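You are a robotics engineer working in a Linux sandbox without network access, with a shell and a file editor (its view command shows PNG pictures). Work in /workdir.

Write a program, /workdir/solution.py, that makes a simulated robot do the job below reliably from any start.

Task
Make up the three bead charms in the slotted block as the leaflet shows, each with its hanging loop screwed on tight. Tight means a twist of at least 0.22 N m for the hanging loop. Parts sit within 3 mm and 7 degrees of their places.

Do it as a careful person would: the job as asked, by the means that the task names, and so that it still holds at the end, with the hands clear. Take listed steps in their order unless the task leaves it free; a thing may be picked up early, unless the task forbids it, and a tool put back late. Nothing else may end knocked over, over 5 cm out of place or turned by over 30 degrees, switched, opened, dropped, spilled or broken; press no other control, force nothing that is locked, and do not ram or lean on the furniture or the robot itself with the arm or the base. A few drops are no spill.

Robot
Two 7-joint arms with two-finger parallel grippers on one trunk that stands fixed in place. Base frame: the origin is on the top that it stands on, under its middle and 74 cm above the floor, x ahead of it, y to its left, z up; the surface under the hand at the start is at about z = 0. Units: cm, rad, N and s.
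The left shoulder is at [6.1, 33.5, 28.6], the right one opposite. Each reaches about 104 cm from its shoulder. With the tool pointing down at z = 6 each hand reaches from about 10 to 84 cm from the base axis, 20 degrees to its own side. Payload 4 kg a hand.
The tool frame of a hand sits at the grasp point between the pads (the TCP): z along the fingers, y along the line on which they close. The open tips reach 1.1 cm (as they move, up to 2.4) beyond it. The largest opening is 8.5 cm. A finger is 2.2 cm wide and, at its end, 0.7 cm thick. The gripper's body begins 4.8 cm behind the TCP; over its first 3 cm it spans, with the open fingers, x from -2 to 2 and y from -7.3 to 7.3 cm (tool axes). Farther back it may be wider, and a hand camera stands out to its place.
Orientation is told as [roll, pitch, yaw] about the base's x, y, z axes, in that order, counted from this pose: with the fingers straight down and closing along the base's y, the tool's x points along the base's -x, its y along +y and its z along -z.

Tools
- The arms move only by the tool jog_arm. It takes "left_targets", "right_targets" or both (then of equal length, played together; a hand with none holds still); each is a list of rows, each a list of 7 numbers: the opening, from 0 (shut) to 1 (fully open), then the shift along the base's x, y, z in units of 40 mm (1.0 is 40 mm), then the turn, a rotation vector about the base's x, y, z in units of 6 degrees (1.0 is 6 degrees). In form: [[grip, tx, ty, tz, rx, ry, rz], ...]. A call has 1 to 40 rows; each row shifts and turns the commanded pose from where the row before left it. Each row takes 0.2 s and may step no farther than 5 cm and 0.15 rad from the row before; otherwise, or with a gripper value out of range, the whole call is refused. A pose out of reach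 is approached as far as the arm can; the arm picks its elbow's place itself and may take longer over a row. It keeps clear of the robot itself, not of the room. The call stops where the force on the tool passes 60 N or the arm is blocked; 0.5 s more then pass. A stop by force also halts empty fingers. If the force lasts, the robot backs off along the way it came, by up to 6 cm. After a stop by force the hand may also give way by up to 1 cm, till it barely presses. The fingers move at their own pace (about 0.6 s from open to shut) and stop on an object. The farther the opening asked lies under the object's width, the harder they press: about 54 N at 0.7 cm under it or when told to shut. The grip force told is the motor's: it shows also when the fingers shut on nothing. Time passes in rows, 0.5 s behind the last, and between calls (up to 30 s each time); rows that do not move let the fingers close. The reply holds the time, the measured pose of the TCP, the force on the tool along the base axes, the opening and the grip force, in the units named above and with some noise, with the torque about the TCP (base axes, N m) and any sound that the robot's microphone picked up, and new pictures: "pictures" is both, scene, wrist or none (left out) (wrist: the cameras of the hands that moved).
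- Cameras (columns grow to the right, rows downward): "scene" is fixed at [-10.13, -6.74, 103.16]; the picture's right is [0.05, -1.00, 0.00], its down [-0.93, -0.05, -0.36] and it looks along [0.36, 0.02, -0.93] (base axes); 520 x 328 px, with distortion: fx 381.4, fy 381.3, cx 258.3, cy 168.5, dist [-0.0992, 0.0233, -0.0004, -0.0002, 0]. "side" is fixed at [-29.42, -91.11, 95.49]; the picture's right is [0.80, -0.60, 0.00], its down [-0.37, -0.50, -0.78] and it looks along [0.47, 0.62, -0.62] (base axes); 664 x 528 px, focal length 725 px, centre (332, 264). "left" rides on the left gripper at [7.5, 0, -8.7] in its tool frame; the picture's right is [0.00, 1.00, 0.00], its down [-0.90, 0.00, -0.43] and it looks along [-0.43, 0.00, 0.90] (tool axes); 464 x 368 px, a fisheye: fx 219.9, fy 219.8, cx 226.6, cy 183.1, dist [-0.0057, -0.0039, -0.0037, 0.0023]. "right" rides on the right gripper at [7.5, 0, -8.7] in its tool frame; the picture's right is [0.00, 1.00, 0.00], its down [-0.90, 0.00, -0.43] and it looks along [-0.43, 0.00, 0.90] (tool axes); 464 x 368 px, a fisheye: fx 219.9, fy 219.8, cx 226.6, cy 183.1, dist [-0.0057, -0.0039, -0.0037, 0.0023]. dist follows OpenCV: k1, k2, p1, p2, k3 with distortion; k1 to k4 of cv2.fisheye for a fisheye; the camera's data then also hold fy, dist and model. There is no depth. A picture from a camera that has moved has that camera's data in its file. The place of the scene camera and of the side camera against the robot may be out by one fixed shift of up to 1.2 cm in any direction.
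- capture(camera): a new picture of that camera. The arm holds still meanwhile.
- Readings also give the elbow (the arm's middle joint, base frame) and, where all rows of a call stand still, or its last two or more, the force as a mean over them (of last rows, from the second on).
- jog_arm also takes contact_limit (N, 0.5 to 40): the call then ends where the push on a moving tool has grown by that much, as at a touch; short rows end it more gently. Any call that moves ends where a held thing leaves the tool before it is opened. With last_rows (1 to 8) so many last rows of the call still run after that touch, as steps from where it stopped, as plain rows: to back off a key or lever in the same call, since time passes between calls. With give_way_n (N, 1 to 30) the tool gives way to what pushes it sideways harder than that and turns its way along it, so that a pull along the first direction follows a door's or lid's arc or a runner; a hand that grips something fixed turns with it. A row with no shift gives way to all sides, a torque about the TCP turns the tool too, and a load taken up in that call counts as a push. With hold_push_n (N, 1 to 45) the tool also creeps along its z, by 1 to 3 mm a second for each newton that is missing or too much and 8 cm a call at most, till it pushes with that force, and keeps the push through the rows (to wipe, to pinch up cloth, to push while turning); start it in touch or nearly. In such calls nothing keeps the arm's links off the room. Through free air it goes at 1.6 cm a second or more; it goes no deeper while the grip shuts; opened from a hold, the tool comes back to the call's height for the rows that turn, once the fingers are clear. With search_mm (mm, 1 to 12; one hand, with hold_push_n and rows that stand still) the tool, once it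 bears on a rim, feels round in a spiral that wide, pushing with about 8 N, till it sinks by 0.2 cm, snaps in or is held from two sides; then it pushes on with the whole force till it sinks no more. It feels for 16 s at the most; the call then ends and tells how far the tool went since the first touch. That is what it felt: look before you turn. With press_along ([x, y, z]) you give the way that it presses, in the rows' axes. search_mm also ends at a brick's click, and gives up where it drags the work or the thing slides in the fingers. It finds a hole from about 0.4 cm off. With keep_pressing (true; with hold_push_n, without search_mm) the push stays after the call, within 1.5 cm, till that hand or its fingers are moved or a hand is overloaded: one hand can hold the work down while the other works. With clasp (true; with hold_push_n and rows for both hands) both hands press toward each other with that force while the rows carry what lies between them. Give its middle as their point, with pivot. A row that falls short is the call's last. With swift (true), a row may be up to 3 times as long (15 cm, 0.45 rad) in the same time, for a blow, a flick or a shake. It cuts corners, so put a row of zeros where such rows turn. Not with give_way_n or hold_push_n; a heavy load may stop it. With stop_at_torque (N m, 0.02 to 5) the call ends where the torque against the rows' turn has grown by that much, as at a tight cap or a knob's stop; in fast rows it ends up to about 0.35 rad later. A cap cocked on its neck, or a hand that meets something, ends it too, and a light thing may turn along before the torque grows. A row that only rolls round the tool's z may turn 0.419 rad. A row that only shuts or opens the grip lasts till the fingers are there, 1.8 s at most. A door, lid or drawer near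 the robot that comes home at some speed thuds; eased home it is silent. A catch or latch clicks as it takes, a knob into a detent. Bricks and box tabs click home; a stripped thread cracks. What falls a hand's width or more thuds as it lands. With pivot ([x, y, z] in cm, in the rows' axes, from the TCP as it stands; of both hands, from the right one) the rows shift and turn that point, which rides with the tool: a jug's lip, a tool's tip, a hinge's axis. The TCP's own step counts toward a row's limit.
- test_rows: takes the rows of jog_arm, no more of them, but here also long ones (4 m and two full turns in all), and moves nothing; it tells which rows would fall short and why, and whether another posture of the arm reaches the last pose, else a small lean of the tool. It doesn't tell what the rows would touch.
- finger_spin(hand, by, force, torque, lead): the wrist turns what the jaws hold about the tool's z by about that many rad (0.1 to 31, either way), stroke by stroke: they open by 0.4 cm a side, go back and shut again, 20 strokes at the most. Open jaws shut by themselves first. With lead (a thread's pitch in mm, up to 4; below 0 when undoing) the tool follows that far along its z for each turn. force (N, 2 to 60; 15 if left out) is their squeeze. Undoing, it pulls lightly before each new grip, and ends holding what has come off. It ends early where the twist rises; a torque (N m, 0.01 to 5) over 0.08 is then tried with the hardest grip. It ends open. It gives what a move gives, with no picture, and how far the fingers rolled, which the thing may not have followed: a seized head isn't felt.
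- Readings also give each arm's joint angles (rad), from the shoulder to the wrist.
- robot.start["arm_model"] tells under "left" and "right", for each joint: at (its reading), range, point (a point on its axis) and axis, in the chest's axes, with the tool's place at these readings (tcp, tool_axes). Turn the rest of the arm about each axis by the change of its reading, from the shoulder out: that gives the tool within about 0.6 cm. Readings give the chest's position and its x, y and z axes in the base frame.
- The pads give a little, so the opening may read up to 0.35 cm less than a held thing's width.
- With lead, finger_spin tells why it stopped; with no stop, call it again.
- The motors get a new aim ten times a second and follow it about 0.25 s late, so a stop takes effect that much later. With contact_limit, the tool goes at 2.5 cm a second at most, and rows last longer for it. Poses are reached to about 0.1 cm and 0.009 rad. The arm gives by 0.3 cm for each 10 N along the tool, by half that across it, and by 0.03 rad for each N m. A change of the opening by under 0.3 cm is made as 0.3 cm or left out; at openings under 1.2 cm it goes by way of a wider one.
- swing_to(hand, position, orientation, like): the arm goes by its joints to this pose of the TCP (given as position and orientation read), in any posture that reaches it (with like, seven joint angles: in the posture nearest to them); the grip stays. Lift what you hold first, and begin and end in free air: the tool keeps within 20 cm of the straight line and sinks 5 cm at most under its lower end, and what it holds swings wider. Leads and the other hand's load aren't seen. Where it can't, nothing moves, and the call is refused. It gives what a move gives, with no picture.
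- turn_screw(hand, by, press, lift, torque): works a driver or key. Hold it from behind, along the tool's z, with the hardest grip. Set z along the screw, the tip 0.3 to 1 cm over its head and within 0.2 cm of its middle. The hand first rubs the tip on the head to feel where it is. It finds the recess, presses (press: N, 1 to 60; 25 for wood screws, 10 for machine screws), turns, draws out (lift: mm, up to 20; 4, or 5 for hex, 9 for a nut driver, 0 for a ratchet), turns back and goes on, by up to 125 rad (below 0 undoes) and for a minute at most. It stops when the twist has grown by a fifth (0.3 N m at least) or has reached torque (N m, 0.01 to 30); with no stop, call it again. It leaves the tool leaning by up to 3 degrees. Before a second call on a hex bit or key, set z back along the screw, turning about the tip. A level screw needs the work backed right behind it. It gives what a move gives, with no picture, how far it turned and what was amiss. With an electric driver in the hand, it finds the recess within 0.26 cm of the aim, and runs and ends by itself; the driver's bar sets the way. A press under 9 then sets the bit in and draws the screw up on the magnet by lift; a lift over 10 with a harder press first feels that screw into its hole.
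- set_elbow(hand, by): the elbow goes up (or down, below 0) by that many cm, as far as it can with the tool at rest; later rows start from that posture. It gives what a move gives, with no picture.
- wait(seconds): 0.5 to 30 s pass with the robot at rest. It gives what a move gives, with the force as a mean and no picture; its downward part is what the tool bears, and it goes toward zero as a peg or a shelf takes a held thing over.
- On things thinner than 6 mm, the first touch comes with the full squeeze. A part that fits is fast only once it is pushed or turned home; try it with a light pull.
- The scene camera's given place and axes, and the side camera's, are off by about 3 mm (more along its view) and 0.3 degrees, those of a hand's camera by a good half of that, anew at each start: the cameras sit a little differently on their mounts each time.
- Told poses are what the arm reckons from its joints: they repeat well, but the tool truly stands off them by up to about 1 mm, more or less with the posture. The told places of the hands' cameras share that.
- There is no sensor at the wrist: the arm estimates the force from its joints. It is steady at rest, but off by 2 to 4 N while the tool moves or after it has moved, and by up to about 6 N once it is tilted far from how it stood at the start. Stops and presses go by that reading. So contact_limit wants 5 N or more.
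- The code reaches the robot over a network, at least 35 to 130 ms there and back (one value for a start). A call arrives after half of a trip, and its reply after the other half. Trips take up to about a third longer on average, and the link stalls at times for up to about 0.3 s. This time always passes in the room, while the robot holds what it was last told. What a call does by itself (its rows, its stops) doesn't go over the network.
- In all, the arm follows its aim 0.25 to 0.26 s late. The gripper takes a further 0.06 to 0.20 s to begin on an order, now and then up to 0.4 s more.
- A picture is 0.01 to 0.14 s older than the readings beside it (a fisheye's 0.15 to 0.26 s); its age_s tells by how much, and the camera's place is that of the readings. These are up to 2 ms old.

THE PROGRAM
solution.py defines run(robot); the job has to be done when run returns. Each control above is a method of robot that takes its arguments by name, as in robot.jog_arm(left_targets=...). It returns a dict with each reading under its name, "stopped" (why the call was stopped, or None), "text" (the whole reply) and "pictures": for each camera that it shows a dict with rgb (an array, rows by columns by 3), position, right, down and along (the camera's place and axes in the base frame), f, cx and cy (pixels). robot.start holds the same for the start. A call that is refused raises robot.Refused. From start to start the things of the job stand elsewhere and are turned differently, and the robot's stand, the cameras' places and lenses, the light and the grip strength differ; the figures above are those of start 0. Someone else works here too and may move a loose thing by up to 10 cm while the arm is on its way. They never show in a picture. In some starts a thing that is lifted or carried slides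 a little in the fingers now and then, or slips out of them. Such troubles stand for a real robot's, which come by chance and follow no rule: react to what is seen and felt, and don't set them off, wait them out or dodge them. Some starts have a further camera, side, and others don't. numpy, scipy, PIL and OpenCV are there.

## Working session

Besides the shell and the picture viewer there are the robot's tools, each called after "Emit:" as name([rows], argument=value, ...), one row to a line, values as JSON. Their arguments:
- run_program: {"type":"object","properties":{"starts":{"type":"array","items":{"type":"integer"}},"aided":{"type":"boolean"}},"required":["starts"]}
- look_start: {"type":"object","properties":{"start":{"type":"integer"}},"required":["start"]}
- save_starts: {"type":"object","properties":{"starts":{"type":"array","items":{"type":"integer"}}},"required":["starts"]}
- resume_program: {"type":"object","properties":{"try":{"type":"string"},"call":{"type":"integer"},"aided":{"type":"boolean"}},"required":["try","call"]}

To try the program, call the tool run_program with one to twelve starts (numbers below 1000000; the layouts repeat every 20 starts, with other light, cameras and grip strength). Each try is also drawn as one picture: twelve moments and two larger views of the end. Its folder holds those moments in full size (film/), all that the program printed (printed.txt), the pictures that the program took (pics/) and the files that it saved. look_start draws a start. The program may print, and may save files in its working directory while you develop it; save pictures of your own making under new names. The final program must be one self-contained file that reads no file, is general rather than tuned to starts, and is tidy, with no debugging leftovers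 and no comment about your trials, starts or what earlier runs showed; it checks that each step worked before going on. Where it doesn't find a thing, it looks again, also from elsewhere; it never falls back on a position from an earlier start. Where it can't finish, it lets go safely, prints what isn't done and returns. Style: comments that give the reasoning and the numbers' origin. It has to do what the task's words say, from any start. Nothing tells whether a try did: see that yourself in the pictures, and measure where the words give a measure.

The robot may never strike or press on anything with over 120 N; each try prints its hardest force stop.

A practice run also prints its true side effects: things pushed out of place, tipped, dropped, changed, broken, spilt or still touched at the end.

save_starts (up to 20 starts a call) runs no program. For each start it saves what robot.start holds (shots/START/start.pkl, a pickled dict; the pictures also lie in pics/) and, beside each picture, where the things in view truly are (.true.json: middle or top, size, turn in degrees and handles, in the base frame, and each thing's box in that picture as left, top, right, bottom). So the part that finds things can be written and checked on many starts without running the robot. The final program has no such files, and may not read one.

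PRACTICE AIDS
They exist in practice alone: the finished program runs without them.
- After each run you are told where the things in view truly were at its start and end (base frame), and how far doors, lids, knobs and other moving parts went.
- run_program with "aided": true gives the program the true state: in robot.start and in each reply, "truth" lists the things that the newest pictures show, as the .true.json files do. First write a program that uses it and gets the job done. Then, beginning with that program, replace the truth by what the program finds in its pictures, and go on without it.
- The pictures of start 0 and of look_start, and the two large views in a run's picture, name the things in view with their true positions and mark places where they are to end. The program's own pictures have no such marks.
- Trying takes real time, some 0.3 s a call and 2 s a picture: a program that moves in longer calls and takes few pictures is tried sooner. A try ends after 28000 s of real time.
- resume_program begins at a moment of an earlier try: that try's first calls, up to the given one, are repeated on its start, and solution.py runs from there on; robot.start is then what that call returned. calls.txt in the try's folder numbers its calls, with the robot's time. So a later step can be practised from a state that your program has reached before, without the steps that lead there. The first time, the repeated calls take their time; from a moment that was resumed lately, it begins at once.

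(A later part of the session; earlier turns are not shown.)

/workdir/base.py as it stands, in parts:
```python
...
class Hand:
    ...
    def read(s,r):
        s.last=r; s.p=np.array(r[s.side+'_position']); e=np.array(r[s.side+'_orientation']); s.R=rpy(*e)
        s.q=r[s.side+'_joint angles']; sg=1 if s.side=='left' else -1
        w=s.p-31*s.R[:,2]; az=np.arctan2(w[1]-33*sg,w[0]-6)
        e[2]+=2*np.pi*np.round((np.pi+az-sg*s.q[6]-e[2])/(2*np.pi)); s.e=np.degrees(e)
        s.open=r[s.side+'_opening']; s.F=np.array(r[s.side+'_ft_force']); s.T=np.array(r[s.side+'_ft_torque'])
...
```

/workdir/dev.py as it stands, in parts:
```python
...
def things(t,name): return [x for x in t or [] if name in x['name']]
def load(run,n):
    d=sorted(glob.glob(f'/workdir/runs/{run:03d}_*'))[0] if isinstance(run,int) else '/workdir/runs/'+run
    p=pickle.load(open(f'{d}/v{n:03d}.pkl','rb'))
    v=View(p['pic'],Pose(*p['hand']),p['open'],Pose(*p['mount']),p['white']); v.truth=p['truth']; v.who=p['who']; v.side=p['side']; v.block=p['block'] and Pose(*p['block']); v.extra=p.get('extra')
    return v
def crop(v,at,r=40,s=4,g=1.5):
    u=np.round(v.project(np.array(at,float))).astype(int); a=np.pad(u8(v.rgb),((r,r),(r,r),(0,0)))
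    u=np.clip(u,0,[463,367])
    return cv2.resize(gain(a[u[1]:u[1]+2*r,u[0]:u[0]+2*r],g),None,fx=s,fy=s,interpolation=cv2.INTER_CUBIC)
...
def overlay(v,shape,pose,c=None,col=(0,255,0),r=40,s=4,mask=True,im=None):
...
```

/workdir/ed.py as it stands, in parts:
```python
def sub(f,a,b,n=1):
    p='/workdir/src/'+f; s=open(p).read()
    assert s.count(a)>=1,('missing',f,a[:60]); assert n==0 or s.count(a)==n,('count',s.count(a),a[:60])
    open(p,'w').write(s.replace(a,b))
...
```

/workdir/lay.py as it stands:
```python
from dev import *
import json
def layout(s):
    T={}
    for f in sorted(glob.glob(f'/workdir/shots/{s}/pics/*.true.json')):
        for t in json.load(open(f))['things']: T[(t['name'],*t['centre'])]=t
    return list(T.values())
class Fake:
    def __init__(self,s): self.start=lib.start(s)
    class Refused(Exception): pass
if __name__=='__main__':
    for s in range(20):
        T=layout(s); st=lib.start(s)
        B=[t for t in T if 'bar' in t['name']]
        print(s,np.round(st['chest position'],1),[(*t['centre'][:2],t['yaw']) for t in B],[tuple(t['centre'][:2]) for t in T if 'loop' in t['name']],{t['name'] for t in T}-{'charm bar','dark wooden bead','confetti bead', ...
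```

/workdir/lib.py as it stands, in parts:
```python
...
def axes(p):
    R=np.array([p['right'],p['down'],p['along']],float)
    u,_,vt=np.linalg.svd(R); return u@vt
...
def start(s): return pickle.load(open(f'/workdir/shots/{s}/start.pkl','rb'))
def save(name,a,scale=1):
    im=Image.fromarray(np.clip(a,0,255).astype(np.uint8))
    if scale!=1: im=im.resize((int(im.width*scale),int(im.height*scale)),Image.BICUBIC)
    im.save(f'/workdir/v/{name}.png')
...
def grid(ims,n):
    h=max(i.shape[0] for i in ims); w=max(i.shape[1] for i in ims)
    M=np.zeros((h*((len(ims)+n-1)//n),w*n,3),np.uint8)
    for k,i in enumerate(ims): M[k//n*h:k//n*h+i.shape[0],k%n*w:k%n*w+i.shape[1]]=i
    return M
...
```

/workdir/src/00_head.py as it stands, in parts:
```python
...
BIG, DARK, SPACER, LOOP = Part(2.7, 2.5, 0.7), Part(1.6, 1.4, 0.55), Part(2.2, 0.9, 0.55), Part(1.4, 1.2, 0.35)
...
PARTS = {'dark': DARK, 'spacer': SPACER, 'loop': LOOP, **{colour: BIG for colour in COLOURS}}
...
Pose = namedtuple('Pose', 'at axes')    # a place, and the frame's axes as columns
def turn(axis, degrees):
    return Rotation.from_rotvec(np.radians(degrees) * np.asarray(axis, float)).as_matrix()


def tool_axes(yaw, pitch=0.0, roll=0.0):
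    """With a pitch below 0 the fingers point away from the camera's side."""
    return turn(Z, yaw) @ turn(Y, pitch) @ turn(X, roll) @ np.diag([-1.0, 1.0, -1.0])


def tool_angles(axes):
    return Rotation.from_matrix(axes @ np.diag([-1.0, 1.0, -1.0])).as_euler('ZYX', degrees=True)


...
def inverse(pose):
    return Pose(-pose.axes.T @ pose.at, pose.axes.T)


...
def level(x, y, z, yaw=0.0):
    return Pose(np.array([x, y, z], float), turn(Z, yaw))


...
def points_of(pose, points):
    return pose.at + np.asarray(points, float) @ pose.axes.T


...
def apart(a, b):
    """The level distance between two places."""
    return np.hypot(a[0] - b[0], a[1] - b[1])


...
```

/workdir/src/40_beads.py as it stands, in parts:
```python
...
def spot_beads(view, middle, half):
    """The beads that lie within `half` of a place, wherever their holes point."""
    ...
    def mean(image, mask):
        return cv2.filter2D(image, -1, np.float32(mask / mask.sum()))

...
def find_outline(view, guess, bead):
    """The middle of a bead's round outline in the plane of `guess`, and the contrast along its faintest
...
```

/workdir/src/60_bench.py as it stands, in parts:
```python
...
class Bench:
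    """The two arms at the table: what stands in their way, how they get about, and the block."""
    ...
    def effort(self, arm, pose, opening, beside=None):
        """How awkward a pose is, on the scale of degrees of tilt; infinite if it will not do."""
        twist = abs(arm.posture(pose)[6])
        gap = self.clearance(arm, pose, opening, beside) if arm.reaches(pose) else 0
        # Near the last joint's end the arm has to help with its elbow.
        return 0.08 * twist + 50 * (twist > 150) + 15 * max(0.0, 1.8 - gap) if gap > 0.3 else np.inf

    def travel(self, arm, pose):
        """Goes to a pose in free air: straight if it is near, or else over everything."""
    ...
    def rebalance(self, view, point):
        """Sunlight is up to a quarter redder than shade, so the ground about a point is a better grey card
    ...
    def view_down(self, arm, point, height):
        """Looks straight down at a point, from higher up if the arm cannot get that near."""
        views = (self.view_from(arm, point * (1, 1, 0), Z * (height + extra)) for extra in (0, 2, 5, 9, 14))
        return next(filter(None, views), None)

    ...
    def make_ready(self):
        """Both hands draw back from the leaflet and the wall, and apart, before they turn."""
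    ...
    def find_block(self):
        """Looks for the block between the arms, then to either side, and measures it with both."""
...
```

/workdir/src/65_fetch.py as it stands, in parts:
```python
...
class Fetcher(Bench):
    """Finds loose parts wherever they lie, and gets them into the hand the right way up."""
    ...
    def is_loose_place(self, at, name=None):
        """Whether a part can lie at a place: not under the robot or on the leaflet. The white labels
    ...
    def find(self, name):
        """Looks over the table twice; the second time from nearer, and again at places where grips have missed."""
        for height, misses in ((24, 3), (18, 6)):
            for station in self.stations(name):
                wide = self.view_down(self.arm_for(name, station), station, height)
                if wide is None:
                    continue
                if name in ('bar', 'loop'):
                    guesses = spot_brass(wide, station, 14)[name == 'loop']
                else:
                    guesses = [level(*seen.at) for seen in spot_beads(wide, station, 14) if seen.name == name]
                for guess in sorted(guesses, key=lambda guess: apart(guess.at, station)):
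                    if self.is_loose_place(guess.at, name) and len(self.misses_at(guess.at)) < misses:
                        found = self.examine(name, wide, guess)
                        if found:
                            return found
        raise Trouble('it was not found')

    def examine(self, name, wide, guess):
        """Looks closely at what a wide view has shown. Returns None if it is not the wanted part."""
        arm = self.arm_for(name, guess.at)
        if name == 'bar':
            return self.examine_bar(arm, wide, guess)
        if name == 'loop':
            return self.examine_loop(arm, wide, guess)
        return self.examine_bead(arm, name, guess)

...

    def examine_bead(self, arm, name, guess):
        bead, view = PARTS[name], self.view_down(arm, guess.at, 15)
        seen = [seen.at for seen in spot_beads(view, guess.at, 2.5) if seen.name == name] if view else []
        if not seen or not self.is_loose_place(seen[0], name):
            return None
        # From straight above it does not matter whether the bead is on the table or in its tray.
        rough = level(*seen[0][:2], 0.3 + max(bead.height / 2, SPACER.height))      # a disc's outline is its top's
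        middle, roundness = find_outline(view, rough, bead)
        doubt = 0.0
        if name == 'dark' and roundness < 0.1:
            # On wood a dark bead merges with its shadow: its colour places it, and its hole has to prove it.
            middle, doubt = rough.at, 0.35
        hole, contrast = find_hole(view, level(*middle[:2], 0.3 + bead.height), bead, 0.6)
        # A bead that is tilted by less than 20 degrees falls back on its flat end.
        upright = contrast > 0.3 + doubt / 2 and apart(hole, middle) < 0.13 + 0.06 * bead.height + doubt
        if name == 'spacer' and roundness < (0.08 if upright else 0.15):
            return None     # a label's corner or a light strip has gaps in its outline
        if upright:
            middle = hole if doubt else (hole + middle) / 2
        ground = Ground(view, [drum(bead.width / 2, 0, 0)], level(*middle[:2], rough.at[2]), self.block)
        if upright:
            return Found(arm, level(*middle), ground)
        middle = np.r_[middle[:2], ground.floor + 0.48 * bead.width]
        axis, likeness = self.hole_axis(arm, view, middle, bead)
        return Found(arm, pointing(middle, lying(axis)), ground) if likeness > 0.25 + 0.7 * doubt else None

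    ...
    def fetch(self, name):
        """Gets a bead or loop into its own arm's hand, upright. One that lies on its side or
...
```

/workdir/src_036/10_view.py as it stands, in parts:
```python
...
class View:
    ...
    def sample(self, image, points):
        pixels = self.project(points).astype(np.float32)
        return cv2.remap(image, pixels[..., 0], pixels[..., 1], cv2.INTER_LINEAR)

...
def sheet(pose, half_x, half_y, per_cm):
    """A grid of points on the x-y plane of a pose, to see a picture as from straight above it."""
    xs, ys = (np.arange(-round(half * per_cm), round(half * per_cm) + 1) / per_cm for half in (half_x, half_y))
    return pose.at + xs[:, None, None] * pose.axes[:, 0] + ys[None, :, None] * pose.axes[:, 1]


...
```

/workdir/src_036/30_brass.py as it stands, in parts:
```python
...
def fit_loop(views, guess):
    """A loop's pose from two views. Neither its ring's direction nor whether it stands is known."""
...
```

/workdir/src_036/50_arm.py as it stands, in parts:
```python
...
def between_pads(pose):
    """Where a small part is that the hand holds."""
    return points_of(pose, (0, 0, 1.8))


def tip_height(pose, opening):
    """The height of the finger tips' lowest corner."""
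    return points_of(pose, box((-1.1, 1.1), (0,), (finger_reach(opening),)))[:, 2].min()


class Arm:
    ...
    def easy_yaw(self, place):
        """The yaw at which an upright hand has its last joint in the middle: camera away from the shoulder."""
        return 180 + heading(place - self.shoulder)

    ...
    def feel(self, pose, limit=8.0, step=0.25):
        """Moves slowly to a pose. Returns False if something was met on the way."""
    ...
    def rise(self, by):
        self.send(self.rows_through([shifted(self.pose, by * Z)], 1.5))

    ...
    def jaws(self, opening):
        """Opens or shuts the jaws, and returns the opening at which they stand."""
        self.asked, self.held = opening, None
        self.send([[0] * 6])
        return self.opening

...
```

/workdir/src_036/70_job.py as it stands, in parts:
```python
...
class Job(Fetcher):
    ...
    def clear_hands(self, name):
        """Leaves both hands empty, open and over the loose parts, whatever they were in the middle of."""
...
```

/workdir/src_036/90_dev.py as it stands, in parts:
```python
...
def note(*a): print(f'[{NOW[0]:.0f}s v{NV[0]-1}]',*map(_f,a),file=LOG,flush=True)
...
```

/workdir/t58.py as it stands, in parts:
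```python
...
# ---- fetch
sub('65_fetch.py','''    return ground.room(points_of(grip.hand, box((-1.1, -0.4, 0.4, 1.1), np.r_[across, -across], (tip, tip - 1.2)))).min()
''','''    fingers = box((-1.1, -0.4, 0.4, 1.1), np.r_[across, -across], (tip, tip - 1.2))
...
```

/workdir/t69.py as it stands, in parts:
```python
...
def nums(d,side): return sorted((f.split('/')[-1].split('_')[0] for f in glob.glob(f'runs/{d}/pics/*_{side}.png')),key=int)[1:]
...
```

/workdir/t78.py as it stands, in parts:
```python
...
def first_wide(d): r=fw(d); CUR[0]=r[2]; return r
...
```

```bash
cd /workdir && awk '/===== dark3/,/===== pink1/' runs/044_start265/log.txt | cut -c1-230 | grep -v swung | head -40; echo;  awk '/===== purple2/,/===== orange3/' runs/044_start142/log.txt | cut -c1-230 | grep -v swung | head -24
```

```text
[497s v33] ===== dark3 536r
[506s v34] look fetch/find/view_down/view_from r [ 24.68 -31.23  15.46] [-105.    0.    0.] q[  6  -2   1 142   0  39  70] F[ 0.1  0.1 -0.5] o2.49
[506s v34]    beads [('blue', 22, -32, 3.8), ('purple', 27, -31, 3.4), ('teal', 27, -27, 2.9), ('pink', 21, -17, 2.3), ('yellow', 33, -21, 2.1), ('orange', 32, -17, 1.7), ('spacer', 22, -22, 5.3), ('spacer', 27, -17, 4.6), ('space
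[510s v35] look fetch/find/view_down/view_from r [ 24.36 -28.22  15.42] [-135.    0.   -0.] q[  9  -1  -5 142   0  39  31] F[-0.1 -0.3 -2.4] o2.49
[510s v35]    beads [('blue', 22, -32, 3.6), ('purple', 27, -31, 3.2), ('teal', 27, -27, 2.7), ('orange', 32, -16, 2.3), ('pink', 21, -17, 2.0), ('yellow', 33, -21, 1.9), ('spacer', 22, -22, 5.1), ('spacer', 27, -17, 4.8), ('space
[517s v36] look examine/examine_bead/view_down/view_from r [ 25.1  -18.4    6.29] [-150.    0.    0.] q[ 31  22  -8 143  13  15 -21] F[-0.1  2.2 -0.7] o2.44
[517s v36]    beads [('orange', 32, -17, 1.8), ('dark', 32, -14, 1.2), ('spacer', 34, -15, 1.0)]
[517s v36]    round 0.01
[517s v36]    hole examine_bead [-0.13  0.22  0.  ] 0.23
[528s v37] look examine/examine_bead/hole_axis/view_from r [ 25.97 -15.67   8.52] [-75. -30.   0.] q[ 63  33  -1 122  26  51  20] F[ 1.3 -0.6  0.4] o2.44
[536s v38] look examine/examine_bead/hole_axis/view_from r [ 32.37 -12.17   8.49] [-90. -30.   0.] q[ 53  40  -1 105  20  62  22] F[ 0.9  0.4 -0.5] o2.44
[549s v39] look examine/examine_bead/hole_axis/view_from r [ 32.46 -16.59   8.51] [ 90. -30.   0.] q[ -4  28  -7 140 -69  29 -28] F[ 1.1  1.  -0.1] o2.49
[549s v39]    axis [-0.1  -0.96  0.26] 1.24
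[549s v39] found dark <[ 32.42 -14.36   1.27] z[-0.1, -0.99, 0.0] h-96> true-est [-4.72 15.36  3.23] tilt 0 yaw -106.0
[549s v39] grip (array([-80.,   6.,  -0.]), 'open', 3.1, 'room', -0.4, 'floor', np.float64(0.5), 'w', 1.6)
[572s v39]    ! fetch/feel/send r [ 32.54 -15.16   4.41] [-80.   6.   0.] q[ 24  30  -6 132 -11  16  81] F[ 0.   0.  -1.1] o3.08 stopped in row 8 (right hand): CONTACT
[573s v39]    ! fetch/feel/send r [ 32.53 -15.25   3.62] [-80.   6.   0.] q[ 23  32  -6 132 -11  15  82] F[ 0.1  0.4 -0.2] o3.04 stopped in row 5 (right hand): CONTACT
[573s v39] !!! Setback thread_bead/fetch something is in the way of the fingers
[581s v40] look fetch/find/view_down/view_from r [ 24.68 -31.21  15.4 ] [-105.   -0.   -0.] q[  6  -1   1 142   0  40  70] F[1.4 0.6 1.1] o3.04
[581s v40]    beads [('blue', 22, -32, 3.8), ('purple', 28, -32, 3.4), ('teal', 28, -27, 2.8), ('pink', 22, -17, 2.1), ('yellow', 33, -22, 2.0), ('orange', 33, -17, 2.0), ('spacer', 22, -22, 5.4), ('spacer', 27, -17, 4.5), ('space
[584s v41] look fetch/find/view_down/view_from r [ 24.33 -28.33  15.37] [-135.   -0.    0.] q[  9  -1  -5 142   0  39  30] F[ 1.4  0.3 -0.4] o3.08
[584s v41]    beads [('blue', 22, -32, 3.8), ('purple', 28, -32, 3.4), ('teal', 28, -27, 2.8), ('pink', 22, -17, 2.2), ('orange', 33, -17, 2.2), ('yellow', 33, -22, 2.0), ('spacer', 22, -22, 5.4), ('spacer', 27, -17, 4.6), ('space
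[591s v42] look examine/examine_bead/view_down/view_from r [ 25.78 -18.9    6.41] [-150.    1.   -0.] q[ 28  22  -8 142  11  15 -16] F[ 1.1 -1.  -0.5] o3.04
[591s v42]    beads [('orange', 33, -17, 1.8)]
[604s v43] look fetch/find/view_down/view_from r [ 14.66 -15.73  15.31] [105.  -0.  -0.] q[  61   -1   -2  142    0   39 -138] F[0.4 0.2 0. ] o3.04
[604s v43]    beads [('teal', 28, -27, 4.0), ('blue', 22, -30, 2.6), ('pink', 22, -17, 2.1), ('spacer', 22, -22, 5.2), ('spacer', 27, -17, 4.5), ('spacer', 7, -29, 1.0)]
[620s v44] look fetch/find/view_down/view_from r [ 23.18 -42.76  15.43] [-150.    0.    0.] q[-27   0   3 141   0  39  60] F[ 0.8  0.5 -0.3] o3.04
[620s v44]    beads [('blue', 22, -32, 3.7), ('teal', 28, -27, 3.4), ('purple', 28, -31, 3.3), ('spacer', 33, -27, 4.3), ('dark', 21, -44, 2.0), ('spacer', 41, -40, 1.5)]
[634s v45] look examine/examine_bead/view_down/view_from r [ 23.01 -51.01   6.29] [-75.  -0.   0.] q[-46  22   1 142  -1  16 153] F[0.3 0.4 0.3] o3.04
[634s v45]    beads [('dark', 21, -44, 2.1)]
[634s v45]    round 0.14
[634s v45]    hole examine_bead [-0.01  0.01  0.  ] 0.69
[634s v45] found dark <[ 20.96 -43.83   1.45] z[0.0, 0.0, 1.0] h0> true-est [ 0.04 -0.07 -0.75] tilt 0 yaw 21.0
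[634s v45] grip (array([140., -15.,   0.]), 'open', 2.5, 'room', 1.66, 'floor', np.float64(0.0), 'w', 1.6)
[657s v45]    ! fetch/feel/send r [ 20.97 -43.93   2.63] [140. -15.   0.] q[-38  33   0 140  -2  21   0] F[ 1.  -0.9  0.4] o2.49 stopped in row 14 (right hand): CONTACT
[658s v45]    ! fetch/feel/send r [ 20.96 -43.92   2.63] [140. -15.   0.] q[-38  33   0 140  -2  21   0] F[ 0.9 -0.5 -0.6] o2.49 stopped in row 2 (right hand): CONTACT
[662s v45]    shut fetch/lift 1.56
[663s v45] lifted r [ 21.05 -43.88   6.79] [140. -15.   0.] q[-37  25   1 139  -2  32  -1] F[ 0.7  0.6 -1.5] o1.56 held <[0.46 0.   1.94] z[-0.26, -0.0, -0.97] h-219> true-est [ 0.1   0.04 -0.09] tilt 0 yaw 20.0
[671s v45] hold true-est [-0.03  0.08 -0.08] tilt 0 yaw 30.0
[672s v46] look thread_bead/check_hold r [25.68 -4.31 16.51] [150. -15.  -0.] q[ 41  19  -2 115 -18  51 -62] F[0.7 0.5 0.3] o1.56

[1016s v68] ===== purple2 1234r
[1023s v69] look fetch/find/view_down/view_from r [ 29.62 -26.04  15.  ] [-165.   -0.   -0.] q[ 19   7   3 134  -1  39   0] F[0.2 0.8 0. ] o3.6
[1023s v69]    beads [('purple', 39, -31, 3.7), ('orange', 42, -18, 2.4)]
[1030s v70] look examine/examine_bead/view_down/view_from r [ 31.74 -31.36   6.13] [-180.    0.    0.] q[  6  23   4 140  -5  17   2] F[0.4 0.6 0. ] o3.6
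[1030s v70]    beads [('purple', 39, -31, 3.5)]
[1030s v70]    round 0.23
[1030s v70]    hole examine_bead [-0.48 -0.2   0.  ] 0.33
[1030s v70]    axis [-0.54 -0.24  0.81] 1.73
[1030s v70] found purple <[ 39.14 -31.12   1.8 ] z[-0.54, -0.24, 0.81] h-156> true-est [0.06 0.02 0.  ] tilt 42 yaw -84.0
[1030s v70] grip (array([ 20., -12.,   0.]), 'open', 4.2, 'room', 0.6, 'floor', np.float64(0.5), 'w', 2.7)
[1055s v70]    ! fetch/feel/send r [ 38.71 -31.19   2.9 ] [ 20. -12.  -0.] q[  -8   33  -10  140  -18   -3 -141] F[-0.3 -0.7  1.7] o4.2 stopped in row 13 (right hand): CONTACT
[1056s v70]    ! fetch/feel/send r [ 38.8  -31.16   2.88] [ 20. -12.   0.] q[  -8   33  -10  140  -18   -3 -141] F[-0.3  0.6  0.2] o4.2 stopped in row 2 (right hand): CONTACT
[1060s v70]    shut fetch/lift 2.72
[1062s v70] lifted r [ 38.88 -31.17   7.46] [ 20. -12.   0.] q[  -4   23   -4  137  -19    9 -141] F[ 0.7 -0.7 -1.5] o2.72 held <[0.04 0.   1.58] z[0.41, -0.04, -0.91] h-184> true-est [ 0.05  0.07 -0.  ] tilt 42 yaw -84.0
[1062s v70] !!! Setback thread_bead/fetch it has to be put down upright and within reach
[1078s v71] look put_down/free_spot/view_down/view_from r [21.   -5.54 10.2 ] [-120.    0.   -0.] q[ 58  21  -3 128   2  31  -3] F[0.9 1.5 0.7] o2.72
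[1078s v71] free spot [24.69  2.98  0.  ]
[1094s v71]    ! let_go/feel/send r [24.31  2.39  2.66] [-120.   24.    0.] q[ 69  37   7 140   7 -20 -12] F[1.1 0.1 2. ] o2.72 stopped in row 21 (right hand): CONTACT
[1096s v71]    ! let_go/feel/send r [24.31  2.4   2.66] [-120.   24.    0.] q[ 69  37   7 140   7 -20 -12] F[0.7 0.8 1.5] o2.72 stopped in row 3 (right hand): CONTACT
[1098s v71] let go r [24.3   2.39  6.68] [-120.   24.    0.] q[ 68  28   6 138   8 -11 -12] F[ 1.7  0.6 -1.2] o3.72
[1101s v72] look fetch/find/view_down/view_from r [21.06 -3.53 15.07] [-120.    0.   -0.] q[ 58  16  -6 121   2  43  -5] F[ 1.1  0.9 -1.4] o3.72
[1101s v72]    beads [('purple', 24, 3, 2.9), ('spacer', 34, 7, 4.4), ('spacer', 34, -5, 4.3), ('spacer', 34, 1, 4.3)]
[1108s v73] look examine/examine_bead/view_down/view_from r [20.81 -3.74  6.03] [-120.    0.   -0.] q[ 60  28  -4 127   5  24  -8] F[-0.3  0.4  1. ] o3.72
[1108s v73]    beads [('purple', 25, 3, 3.0)]
```

```bash
cd /workdir && cat > t89.py <<'E'
from t73 import *
ims=[]
for n in (36,39):
    v=load('044_start265',n); ims.append(crop(v,(32.4,-14.4,1.3),40,3,1.6))
d='036_start145'; ns=nums(d,'left'); calls=open(f'runs/{d}/calls.txt').read().split('\n'); print(calls[-3][:200])
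P=[(n,np.array(json.load(open(glob.glob(f'runs/{d}/pics/{n}_*.json')[0]))['position'])) for n in ns]
for n,p in P[-52:]: print(n,p.round(0),end='; ')
save('a',grid(ims,2))
E
python3 t89.py
```

```text
1284 2462.7 s jog_arm
177 [32. 21. 19.]; 193 [15. -6. 12.]; 204 [12. -5. 11.]; 706 [23. 27. 24.]; 711 [23. 28. 15.]; 716 [32. 26. 16.]; 740 [28. -2. 22.]; 743 [28. -2. 23.]; 819 [27. -0. 27.]; 824 [23. 27. 24.]; 829 [22. 23. 15.]; 834 [30. 18. 16.]; 860 [28. -8. 22.]; 863 [28. -8. 23.]; 942 [27. -6. 27.]; 947 [23. 27. 24.]; 952 [24. 34. 15.]; 957 [33. 35. 16.]; 978 [24. 34. 24.]; 982 [26. 33. 15.]; 988 [34. 33. 16.]; 1006 [15.  1. 19.]; 1016 [15.  1. 24.]; 1020 [15.  1. 15.]; 1023 [17. -7. 16.]; 1042 [15.  1. 19.]; 1054 [15.  1. 24.]; 1058 [15.  1. 15.]; 1061 [18. -7. 16.]; 1080 [15.  1. 19.]; 1091 [15.  1. 24.]; 1095 [15.  1. 15.]; 1098 [17. -7. 16.]; 1116 [15.  1. 19.]; 1128 [15.  1. 24.]; 1132 [15.  1. 15.]; 1135 [18. -6. 16.]; 1155 [15.  1. 19.]; 1165 [15.  1. 24.]; 1169 [15.  0. 15.]; 1172 [18. -8. 16.]; 1186 [15.  1. 19.]; 1199 [15.  1. 24.]; 1203 [16.  1. 15.]; 1206 [18. -7. 16.]; 1225 [15.  1. 19.]; 1237 [15.  1. 24.]; 1242 [15.  1. 15.]; 1245 [17. -7. 16.]; 1270 [ 28. -13.  24.]; 1273 [ 28. -13.  25.]; 1351 [ 27. -13.  27.]; 
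```

View /workdir/v/a.png

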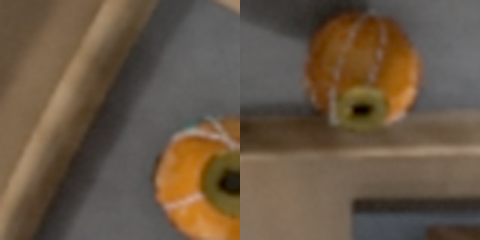

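```bash
cd /workdir && cat > t90.py <<'E'
from t73 import *
d='036_start145'; ims=[[],[]]; _,w,b,_,_=first_wide(d)
for a,s in ((982,988),(1020,1023),(1058,1061),(1095,1098),(1132,1135),(1169,1172),(1203,1206),(1242,1245)):
    A,B_=pic(d,a),pic(d,s)
    for v in (A,B_):
        m=np.median(v.sample(v.rgb,sheet(level(*A.camera.at[:2],0),5,5,2)).reshape(-1,3),0)
        if a>1000: v.rgb*=np.float32(m.mean()/m*np.exp([.21,.02,-.23]))
    g=level(*A.camera.at[:2],1); f=fit_loop([A,B_],g); print(a,f.pose.at,f.pose.axes[:,2],round(f.quality,2))
    ims[0].append(overlay(A,[],f.pose,r=30,s=3,mask=False)); ims[1].append(overlay(B_,[],f.pose,r=30,s=3,mask=False))
save('a',grid(ims[0]+ims[1],8))
E
python3 t90.py; sed -n '1003,1016p' runs/036_start145/calls.txt
```

```text
982 [25.95 32.94  0.91] [ 0.37 -0.92  0.15] 0.85
1020 [14.43  0.72  0.82] [ 0.79 -0.59 -0.16] 0.9
1058 [15.33  1.51  0.92] [ 0.74  0.57 -0.36] 0.94
1095 [14.81  0.69  0.81] [ 0.78 -0.61 -0.13] 0.91
1132 [15.1   1.41  0.86] [ 0.79  0.6  -0.12] 0.93
1169 [15.41  0.27  0.9 ] [ 0.73 -0.6  -0.33] 0.94
1203 [15.39  0.58  0.78] [0.63 0.77 0.1 ] 0.89
1242 [15.2   0.69  0.83] [0. 0. 1.] 0.96
1003 1906.1 s jog_arm
1004 1906.9 s jog_arm
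1005 1907.7 s jog_arm
1006 1911.2 s jog_arm
1007 1912.3 s jog_arm
1008 1913.1 s jog_arm
1009 1913.8 s jog_arm
1010 1914.6 s jog_arm
1011 1915.8 s jog_arm
1012 1917.0 s jog_arm
1013 1921.5 s jog_arm
1014 1926.6 s swing_to
1015 1931.2 s jog_arm
1016 1932.2 s jog_arm
```

View /workdir/v/a.png

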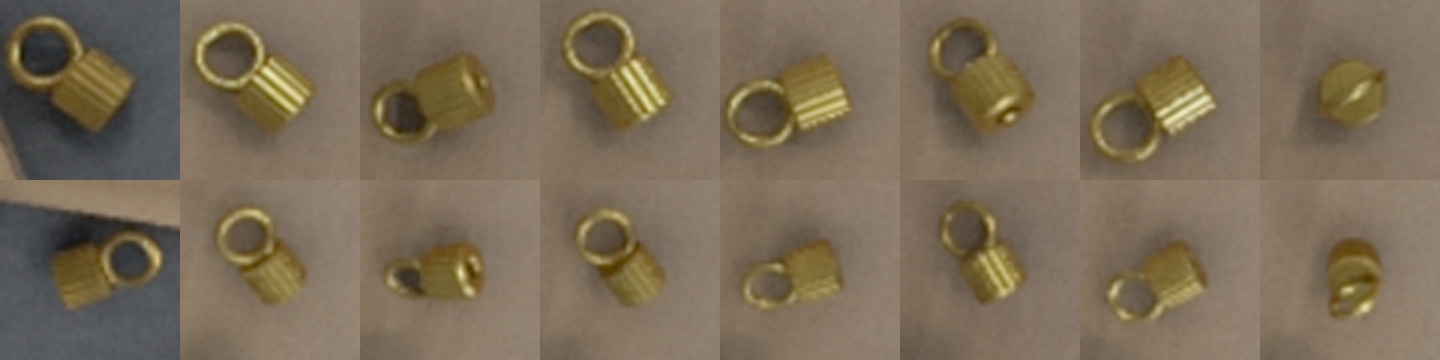

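```bash
cd /workdir && cat ex/stress.py; for f in runs/0{2[5-9],3*}_*/log.txt; do n=$(grep -c 'found loop' $f); [ $n -gt 3 ] && { echo $f; grep -A30 'found loop' $f | grep -e 'found loop' -e '\] grip' -e 'let go' -e lifted | sed -E 's/q\[[^]]*\] F\[[^]]*\]//; s/np.float64//; s/array//; s/^\[[^]]*\]//' | awk '/found loop/{p=($0!~/tilt 0 /)} p' | cut -c1-170 | head -16; }; done 2>/dev/null | tail -70
```

```text
LIMIT[0]=3000
def _noscrew(self,slot,ring): self.left.rise(3)
Job.screw_loop=_noscrew; Job.leave_upright=lambda *a: None
_travel=Job.travel; _add=Job.add_part; _jrun=Job.run; OUT=[]
def _stress_travel(self,arm,pose):
    if arm.held and self.todo and 'put_down' not in where(4) and 'lay_bar' not in where(4):
        share,z,tilt=self.todo.pop(); p=arm.pose.at+share*(pose.at-arm.pose.at); p[2]=max(z,arm.pose.at[2])
        axes=turn(turn(Z,self.rng.uniform(0,360))@X,tilt)@(between(arm.pose,pose,share).axes if share else arm.pose.axes)
        for k in (1,0.5,0):
            q=between(Pose(p,arm.pose.axes if not share else between(arm.pose,pose,share).axes),Pose(p,axes),k)
            if self.effort(arm,q,4)<40: break
        (self.cross if share else lambda a,q: a.go(q))(arm,q)
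        note('DROP',STEP[0],p,tilt*k); arm.asked=arm.opening+1.5; arm.held=None; arm.send([[0]*6]); arm.asked=0; arm.send([[0]*6]*3)
        raise Slipped('on purpose')
    return _travel(self,arm,pose)
def _stress_add(self,slot,name):
    self.todo=[[(0,9,20),(0,20,25),(0.4,20,25),(0.7,20,25)][self.rng.integers(4)]] if self.rng.random()<(0.5 if name=='loop' else 0.3) else []
    t=NOW[0]; n=len(EVENTS); was=bool(self.todo)
    try: _add(self,slot,name); ok=''
    except Trouble: ok='FAIL'; raise
    finally:
        if was or len(EVENTS)>n: OUT.append(f'{name}{slot+1}:{len(EVENTS)-n}/{NOW[0]-t:.0f}s{locals().get("ok","X")}')
def _stress_run(self):
    self.todo=[]; self.rng=np.random.default_rng(int(abs(self.robot.start['left_position'][0])*100)+SEED)
    try: return _jrun(self)
    finally: print(*OUT); EVENTS[:]=[e for e in EVENTS if 'leant' in e or 'force' in e or 'refused' in e]
SEED=0
Job.travel=_stress_travel; Job.add_part=_stress_add; Job.run=_stress_run
 found loop <[24.62 29.51  1.2 ] z[0.12, 0.99, -0.1] h78> true-est [ -5.5  -25.9   -0.43] tilt 90 yaw 172.0
 found loop <[23.99 30.18  1.22] z[0.14, 0.99, -0.1] h77> true-est [ -4.89 -26.57  -0.45] tilt 90 yaw 172.0
 found loop <[22.97 29.98  1.23] z[0.79, 0.61, -0.1] h-202> true-est [ -4.32 -26.11  -0.46] tilt 90 yaw 172.0
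 found loop <[22.43 30.25  1.19] z[0.55, 0.83, -0.11] h50> true-est [ -3.62 -26.53  -0.42] tilt 90 yaw 172.0
 found loop <[19.13  3.57  0.6 ] z[0.16, 0.98, 0.09] h-119> true-est [-0.04  0.04  0.03] tilt 90 yaw 172.0
 lifted l [19.12  3.57  6.61] [-110.   -0.   -0.]  o1.57 held <[0.01 0.   1.77] z[0.98, -0.19, -0.09] h9> true-est [ 0.07 -0.17 -0.1 ] tilt 90 yaw 158.0
 let go l [51.81 32.67  6.51] [-165.   45.    0.]  o2.57
 found loop <[53.78 33.04  0.78] z[0.98, 0.16, -0.11] h-50> true-est [ 0.03  0.05 -0.  ] tilt 90 yaw 101.0
 found loop <[53.77 33.03  0.71] z[0.98, 0.16, -0.11] h-44> true-est [0.05 0.06 0.06] tilt 90 yaw 101.0
 lifted l [53.76 33.    6.59] [-130.   -0.    0.]  o1.4 held <[0.03 0.   1.86] z[0.75, 0.65, 0.11] h-86> true-est [-0.06  0.67 -0.06] tilt 98 yaw 145.0
 let go l [51.65 32.63  6.44] [-165.   45.    0.]  o2.35
 found loop <[53.99 32.83  0.84] z[0.9, 0.41, -0.16] h-142> true-est [-0.02  0.09 -0.03] tilt 90 yaw 117.0
runs/031_start0/log.txt
runs/031_start15/log.txt
 found loop <[26.5  34.08  1.3 ] z[-0.17, 0.99, 0.0] h-260> true-est [-0.08 -0.07  0.  ] tilt 89 yaw -133.0
 grip (([180.,  -9.,   0.]), 'open', 3.6, 'room', 0.8, 'floor', (0.5), 'w', 2.7)
 lifted l [27.32 34.83  7.16] [-180.   -9.   -0.]  o2.65 held <[-0.46  0.    1.98] z[-0.16, -0.99, 0.03] h80> true-est [-0.43 -0.62  0.02] tilt 91 yaw -178.0
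 let go l [55.38 24.16  6.67] [-105.  -24.    0.]  o3.65
 found loop <[55.52 21.54  0.83] z[-0.98, 0.2, 0.0] h-192> true-est [-0.14 -0.08 -0.13] tilt 90 yaw -103.0
 grip (([ -7., -21.,   0.]), 'open', 2.9, 'room', 7.0, 'floor', (0.0), 'w', 1.4)
 lifted l [54.65 21.62  6.88] [ -7. -21.   0.]  o1.55 held <[-0.01  0.    2.2 ] z[0.93, 0.09, -0.35] h-175> true-est [-0.05 -0.08 -0.03] tilt 90 yaw -101.0
 let go l [55.52 24.76  6.22] [75. 57.  0.]  o2.6
runs/031_start18/log.txt
 found loop <[19.5  17.25  1.21] z[1.0, -0.0, 0.0] h-0> true-est [ 0.    0.05 -0.01] tilt 90 yaw 89.0
 grip (([ 80., -12.,   0.]), 'open', 3.3000000000000003, 'room', -0.9, 'floor', (0.5), 'w', 2.7)
 found loop <[20.33 17.67  1.19] z[1.0, -0.05, 0.0] h-3> true-est [-0.03  0.06  0.01] tilt 90 yaw 85.0
 grip (([ 82., -12.,  -0.]), 'open', 3.3000000000000003, 'room', -0.3, 'floor', (0.5), 'w', 2.7)
 lifted l [21.04 17.73  7.27] [ 83. -12.   0.]  o2.68 held <[0.57 0.   1.84] z[-0.08, -1.0, 0.02] h85> true-est [-0.62  0.08 -0.05] tilt 90 yaw 85.0
 let go l [54.8  22.77  6.69] [ 60. -27.  -0.]  o3.64
 found loop <[54.46 23.27  0.92] z[0.84, -0.54, 0.0] h-33> true-est [-0.05  0.02 -0.12] tilt 90 yaw 62.0
 grip (([132.,   0.,   0.]), 'open', 2.9, 'room', 7.0, 'floor', (0.0), 'w', 1.4)
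 lifted l [54.5  23.27  6.63] [132.   0.  -0.]  o1.4 held <[-0.01  0.    1.76] z[0.97, -0.26, 0.01] h-195> true-est [ 0.01 -0.29 -0.07] tilt 90 yaw 40.0
 let go l [53.79 23.68  6.29] [150.  54.   0.]  o2.36
 found loop <[56.05 22.97  0.73] z[0.9, -0.44, 0.0] h-26> true-est [ 0.03  0.04 -0.03] tilt 90 yaw 61.0
 grip (([169.,  21.,   0.]), 'open', 2.9, 'room', 7.0, 'floor', (0.0), 'w', 1.4)
 lifted l [55.23 23.17  6.84] [169.  21.   0.]  o1.4 held <[0.04 0.   2.24] z[0.9, 0.26, 0.35] h-166> true-est [ 0.22  0.3  -0.07] tilt 90 yaw 81.0
 let go l [53.4  23.88  6.31] [150.  54.  -0.]  o2.36
 found loop <[55.71 23.06  0.75] z[0.84, -0.55, 0.0] h-33> true-est [ 0.01  0.02 -0.05] tilt 90 yaw 57.0
 grip (([132.,  12.,   0.]), 'open', 2.9, 'room', 7.0, 'floor', (0.0), 'w', 1.4)
runs/031_start2/log.txt
runs/031_start3/log.txt
runs/031_start4/log.txt
runs/031_start7/log.txt
 found loop <[24.33 34.59  1.39] z[0.39, -0.92, 0.0] h-67> true-est [-0.   -0.04 -0.19] tilt 90 yaw 26.0
 grip (([108., -30.,   0.]), 'open', 2.0999999999999996, 'room', -0.6, 'floor', (0.5), 'w', 1.4)
 found loop <[24.35 34.65  1.37] z[0.34, -0.94, 0.0] h-70> true-est [ 0.01  0.01 -0.17] tilt 90 yaw 24.0
 grip (([105., -33.,  -0.]), 'open', 2.0999999999999996, 'room', -0.6, 'floor', (0.5), 'w', 1.4)
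 found loop <[24.37 34.39  1.34] z[0.34, -0.94, 0.0] h-70> true-est [ 0.1  -0.03 -0.14] tilt 90 yaw 24.0
 grip (([110., -30.,  -0.]), 'open', 2.0999999999999996, 'room', -0.6, 'floor', (0.5), 'w', 1.4)
 found loop <[24.35 34.42  1.31] z[0.34, -0.94, 0.0] h-70> true-est [ 0.11  0.04 -0.11] tilt 90 yaw 24.0
 grip (([105., -30.,  -0.]), 'open', 2.0999999999999996, 'room', -0.6, 'floor', (0.5), 'w', 1.4)
 found loop <[24.34 34.5   1.29] z[0.34, -0.94, 0.0] h-70> true-est [ 0.02 -0.04 -0.09] tilt 90 yaw 24.0
 grip (([-170.,  -15.,    0.]), 'open', 3.3000000000000003, 'room', -0.7, 'floor', (0.5), 'w', 2.7)
 found loop <[23.56 33.07  1.36] z[0.42, -0.91, 0.0] h-65> true-est [ 0.04  0.07 -0.16] tilt 90 yaw 30.0
 grip (([110., -30.,  -0.]), 'open', 2.0999999999999996, 'room', -0.6, 'floor', (0.5), 'w', 1.4)
 lifted l [23.8  32.48  7.77] [110. -30.   0.]  o1.32 held <[0.51 0.   2.14] z[0.86, -0.09, -0.5] h-184> true-est [ 0.24 -0.44 -0.56] tilt 90 yaw 25.0
 let go l [53.21 23.93  6.37] [150.  51.  -0.]  o2.35
runs/031_start8/log.txt
runs/032_start28/log.txt
 found loop <[20.9  34.96  1.25] z[0.0, 0.0, 1.0] h-222> 
 grip (([138., -24.,   0.]), 'open', 2.3, 'room', 0.4, 'floor', (0.5), 'w', 0.4)
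 found loop <[20.91 34.99  1.21] z[0.0, 0.0, 1.0] h-227> 
 grip (([133., -27.,   0.]), 'open', 2.3, 'room', 0.4, 'floor', (0.5), 'w', 0.4)
 lifted l [21.27 34.68  8.57] [134. -27.  -0.]  o0.4 held <[1.05 0.   3.18] z[-0.45, -0.01, -0.89] h0> 
 found loop <[21.   40.78  1.32] z[0.0, 0.0, 1.0] h-244> 
 grip (([-69., -33.,   0.]), 'open', 2.3, 'room', 0.6, 'floor', (0.5), 'w', 0.4)
 lifted l [20.69 41.59  8.61] [-69. -33.   0.]  o0.4 held <[1.17 0.   3.3 ] z[-0.54, 0.0, -0.84] h-0> 
 found loop <[20.77 29.07  1.22] z[0.0, 0.0, 1.0] h-190> 
 grip (([170., -21.,   0.]), 'open', 2.3, 'room', 1.2, 'floor', (0.5), 'w', 0.4)
 lifted l [21.05 29.01  8.59] [170. -21.   0.]  o0.4 held <[0.95 0.   3.28] z[-0.36, 0.0, -0.93] h-0> 
```

```bash
cd /workdir && cat > t91.py <<'E'
from dev import *
import multiprocessing as mp, os
class B: pass
def one(d):
    out=[]
    for f in sorted(glob.glob(f'runs/{d}/v*.pkl')):
        try: v=load(d,int(f[-7:-4]))
        except Exception: continue
        if not v.truth or not v.block or 'view_down' not in v.who or not 13<v.camera.at[2]<18.5: continue
        o=B(); o.block=v.block; p=v.camera.at*(1,1,0); Bench.rebalance(o,v,p)
        T=[t for t in v.truth if 'dark' in t['name'] and t['centre'][2]<2.2]
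        seen=[s for s in spot_beads(v,p,6) if s.name=='dark' and Fetcher.is_loose_place(o,s.at,'dark')]
        for s in seen:
            t=[t for t in T if apart(t['centre'],s.at)<1]; ro=find_outline(v,level(*s.at[:2],1.2),DARK)[1]
            if t and apart(s.at,p)<2.5: out.append((1+(t[0]['tilt']%180>20 and t[0]['tilt']<160),t[0]['centre'][2],s.strength,ro,d,f[-7:-4]))
            elif not t: out.append((0,0,s.strength,ro,d,f[-7:-4]))
        for t in T:
            if apart(t['centre'],p)<1.5 and not any(apart(t['centre'],s.at)<1 for s in seen): out.append((3,t['centre'][2],0,0,d,f[-7:-4]))
    return out
if __name__=='__main__':
    D=[os.path.basename(os.path.dirname(f)) for f in sorted(glob.glob('runs/0[2-4]*/v000.pkl'))]; print(len(D))
    with mp.Pool(2) as p: R=sum(p.map(one,D),[])
    pickle.dump(R,open('dk2.pkl','wb'))
    for k,n in enumerate(('false','upright','toppled','missed')):
        A=np.array([r[1:4] for r in R if r[0]==k]); print(n,len(A))
        if len(A): print(np.percentile(A,[0,5,25,50,75,95,100],axis=0).T)
    print([r for r in R if r[0]==3][:10]); print([(*np.round(r[1:4],2).tolist(),*r[4:]) for r in sorted((r for r in R if r[0] in(1,2)),key=lambda r:r[2])[:12]])
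E
time python3 t91.py
```

```text
88
false 57
[[0.   0.   0.   0.   0.   0.   0.  ]
 [1.02 1.03 1.09 1.17 1.42 3.58 7.25]
 [0.01 0.01 0.02 0.03 0.05 0.09 0.16]]
upright 212
[[0.7  0.7  1.2  1.2  1.2  1.2  1.2 ]
 [1.87 2.22 2.44 2.59 2.72 3.07 3.47]
 [0.04 0.06 0.16 0.19 0.23 0.28 0.31]]
toppled 16
[[0.8  0.8  0.8  0.85 1.3  1.3  1.3 ]
 [1.22 1.44 2.44 2.65 2.75 2.98 3.05]
 [0.04 0.05 0.07 0.09 0.17 0.2  0.21]]
missed 2
[[1.3 1.3 1.3 1.3 1.3 1.3 1.3]
 [0.  0.  0.  0.  0.  0.  0. ]
 [0.  0.  0.  0.  0.  0.  0. ]]
[(3, 1.3, 0, 0, '030_start14', '050'), (3, 1.3, 0, 0, '030_start14', '056')]
[(1.3, 1.22, 0.17, '030_start14', '058'), (1.3, 1.52, 0.18, '030_start14', '053'), (1.2, 1.87, 0.18, '031_start0', '034'), (1.2, 2.0, 0.1, '043_start218', '015'), (0.8, 2.0, 0.04, '031_start3', '027'), (0.7, 2.01, 0.13, '024_start5', '038'), (0.7, 2.04, 0.14, '044_start265', '045'), (0.7, 2.08, 0.13, '030_start15', '073'), (1.2, 2.12, 0.18, '029_start15', '029'), (0.7, 2.14, 0.04, '031_start8', '039'), (0.9, 2.15, 0.05, '030_start15', '076'), (1.2, 2.16, 0.18, '030_start4', '031')]
real	3m3.884s
user	5m20.909s
sys	0m14.803s
```

```bash
cd /workdir && python3 - <<'E'
from ed import *
sub('65_fetch.py','''        """Looks over the table twice; the second time from nearer, and again at places where grips have missed."""
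        for height, misses in ((24, 3), (18, 6)):
''','''        """Looks over the table twice; the second time from nearer, and also at places where grips have
        missed and at faint sightings of small beads, which are mostly the edges of other things."""
        for height, misses, faintest in ((24, 3, 1.6), (18, 6, 1.0)):
''')
sub('65_fetch.py','found = self.examine(name, wide, guess)','found = self.examine(name, wide, guess, faintest)')
sub('65_fetch.py','def examine(self, name, wide, guess):','def examine(self, name, wide, guess, faintest):')
sub('65_fetch.py','return self.examine_bead(arm, name, guess)','return self.examine_bead(arm, name, guess, faintest)')
sub('65_fetch.py','''    def examine_bead(self, arm, name, guess):
        bead, view = PARTS[name], self.view_down(arm, guess.at, 15)
        seen = [seen.at for seen in spot_beads(view, guess.at, 2.5) if seen.name == name] if view else []
''','''    def examine_bead(self, arm, name, guess, faintest):
        bead, view = PARTS[name], self.view_down(arm, guess.at, 15)
        sightings = spot_beads(view, guess.at, 2.5) if view else []
        seen = [seen.at for seen in sightings if seen.name == name and (bead is BIG or seen.strength > faintest)]
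''')
E
cat > ex/loop.py <<'E'
LIMIT[0]=1000
def loop_truth(arm):
    t=[x for x in TRUTH[0] or [] if 'loop' in x['name']]
    x=min(t,key=lambda x:apart(x['centre'],between_pads(arm.pose))) if t else None
    return x and f"{x['centre']} tilt {x['tilt']} yaw {x['yaw']} local {points_of(inverse(arm.pose),np.array(x['centre'],float))}"
def _let_go(self,arm,lowest,opening):
    note('LG above',loop_truth(arm)); arm.feel(lowest,limit=6,step=0.2); note('LG down',loop_truth(arm),tool_angles(arm.pose.axes).round(),'tip',tip_height(arm.pose,arm.opening))
    arm.jaws(opening); note('LG open',loop_truth(arm)); arm.rise(4); note('LG up',loop_truth(arm))
Job.let_go=_let_go
def _loop_run(self):
    self.make_ready(); self.find_block(); arm=self.left; rng=np.random.default_rng(int(self.robot.start['left_position'][0]*100)); out=[]
    STEP[0]='loop1'; self.hint=None
    try:
      while True:
        self.failed=[]; n=0
        while True:
            try: self.fetch('loop'); break
            except Setback: n+=1; self.clear_hands('loop')
        out.append(n)
        p=Pose(self.block.at+(rng.uniform(-12,-7),rng.uniform(0,10),9),turn(turn(Z,rng.uniform(0,360))@X,25)@tool_axes(arm.easy_yaw(self.block.at)))
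        if self.effort(arm,p,3)>60: p=Pose(p.at+(0,-6,0),tool_axes(arm.easy_yaw(self.block.at),-25))
        self.travel(arm,p); note('DROP'); self.hint=between_pads(arm.pose); arm.jaws(2.5)
    finally: print(out,n)
Job.run=_loop_run
E
./mk.sh ex/loop.py
```

```text
(no output)
```

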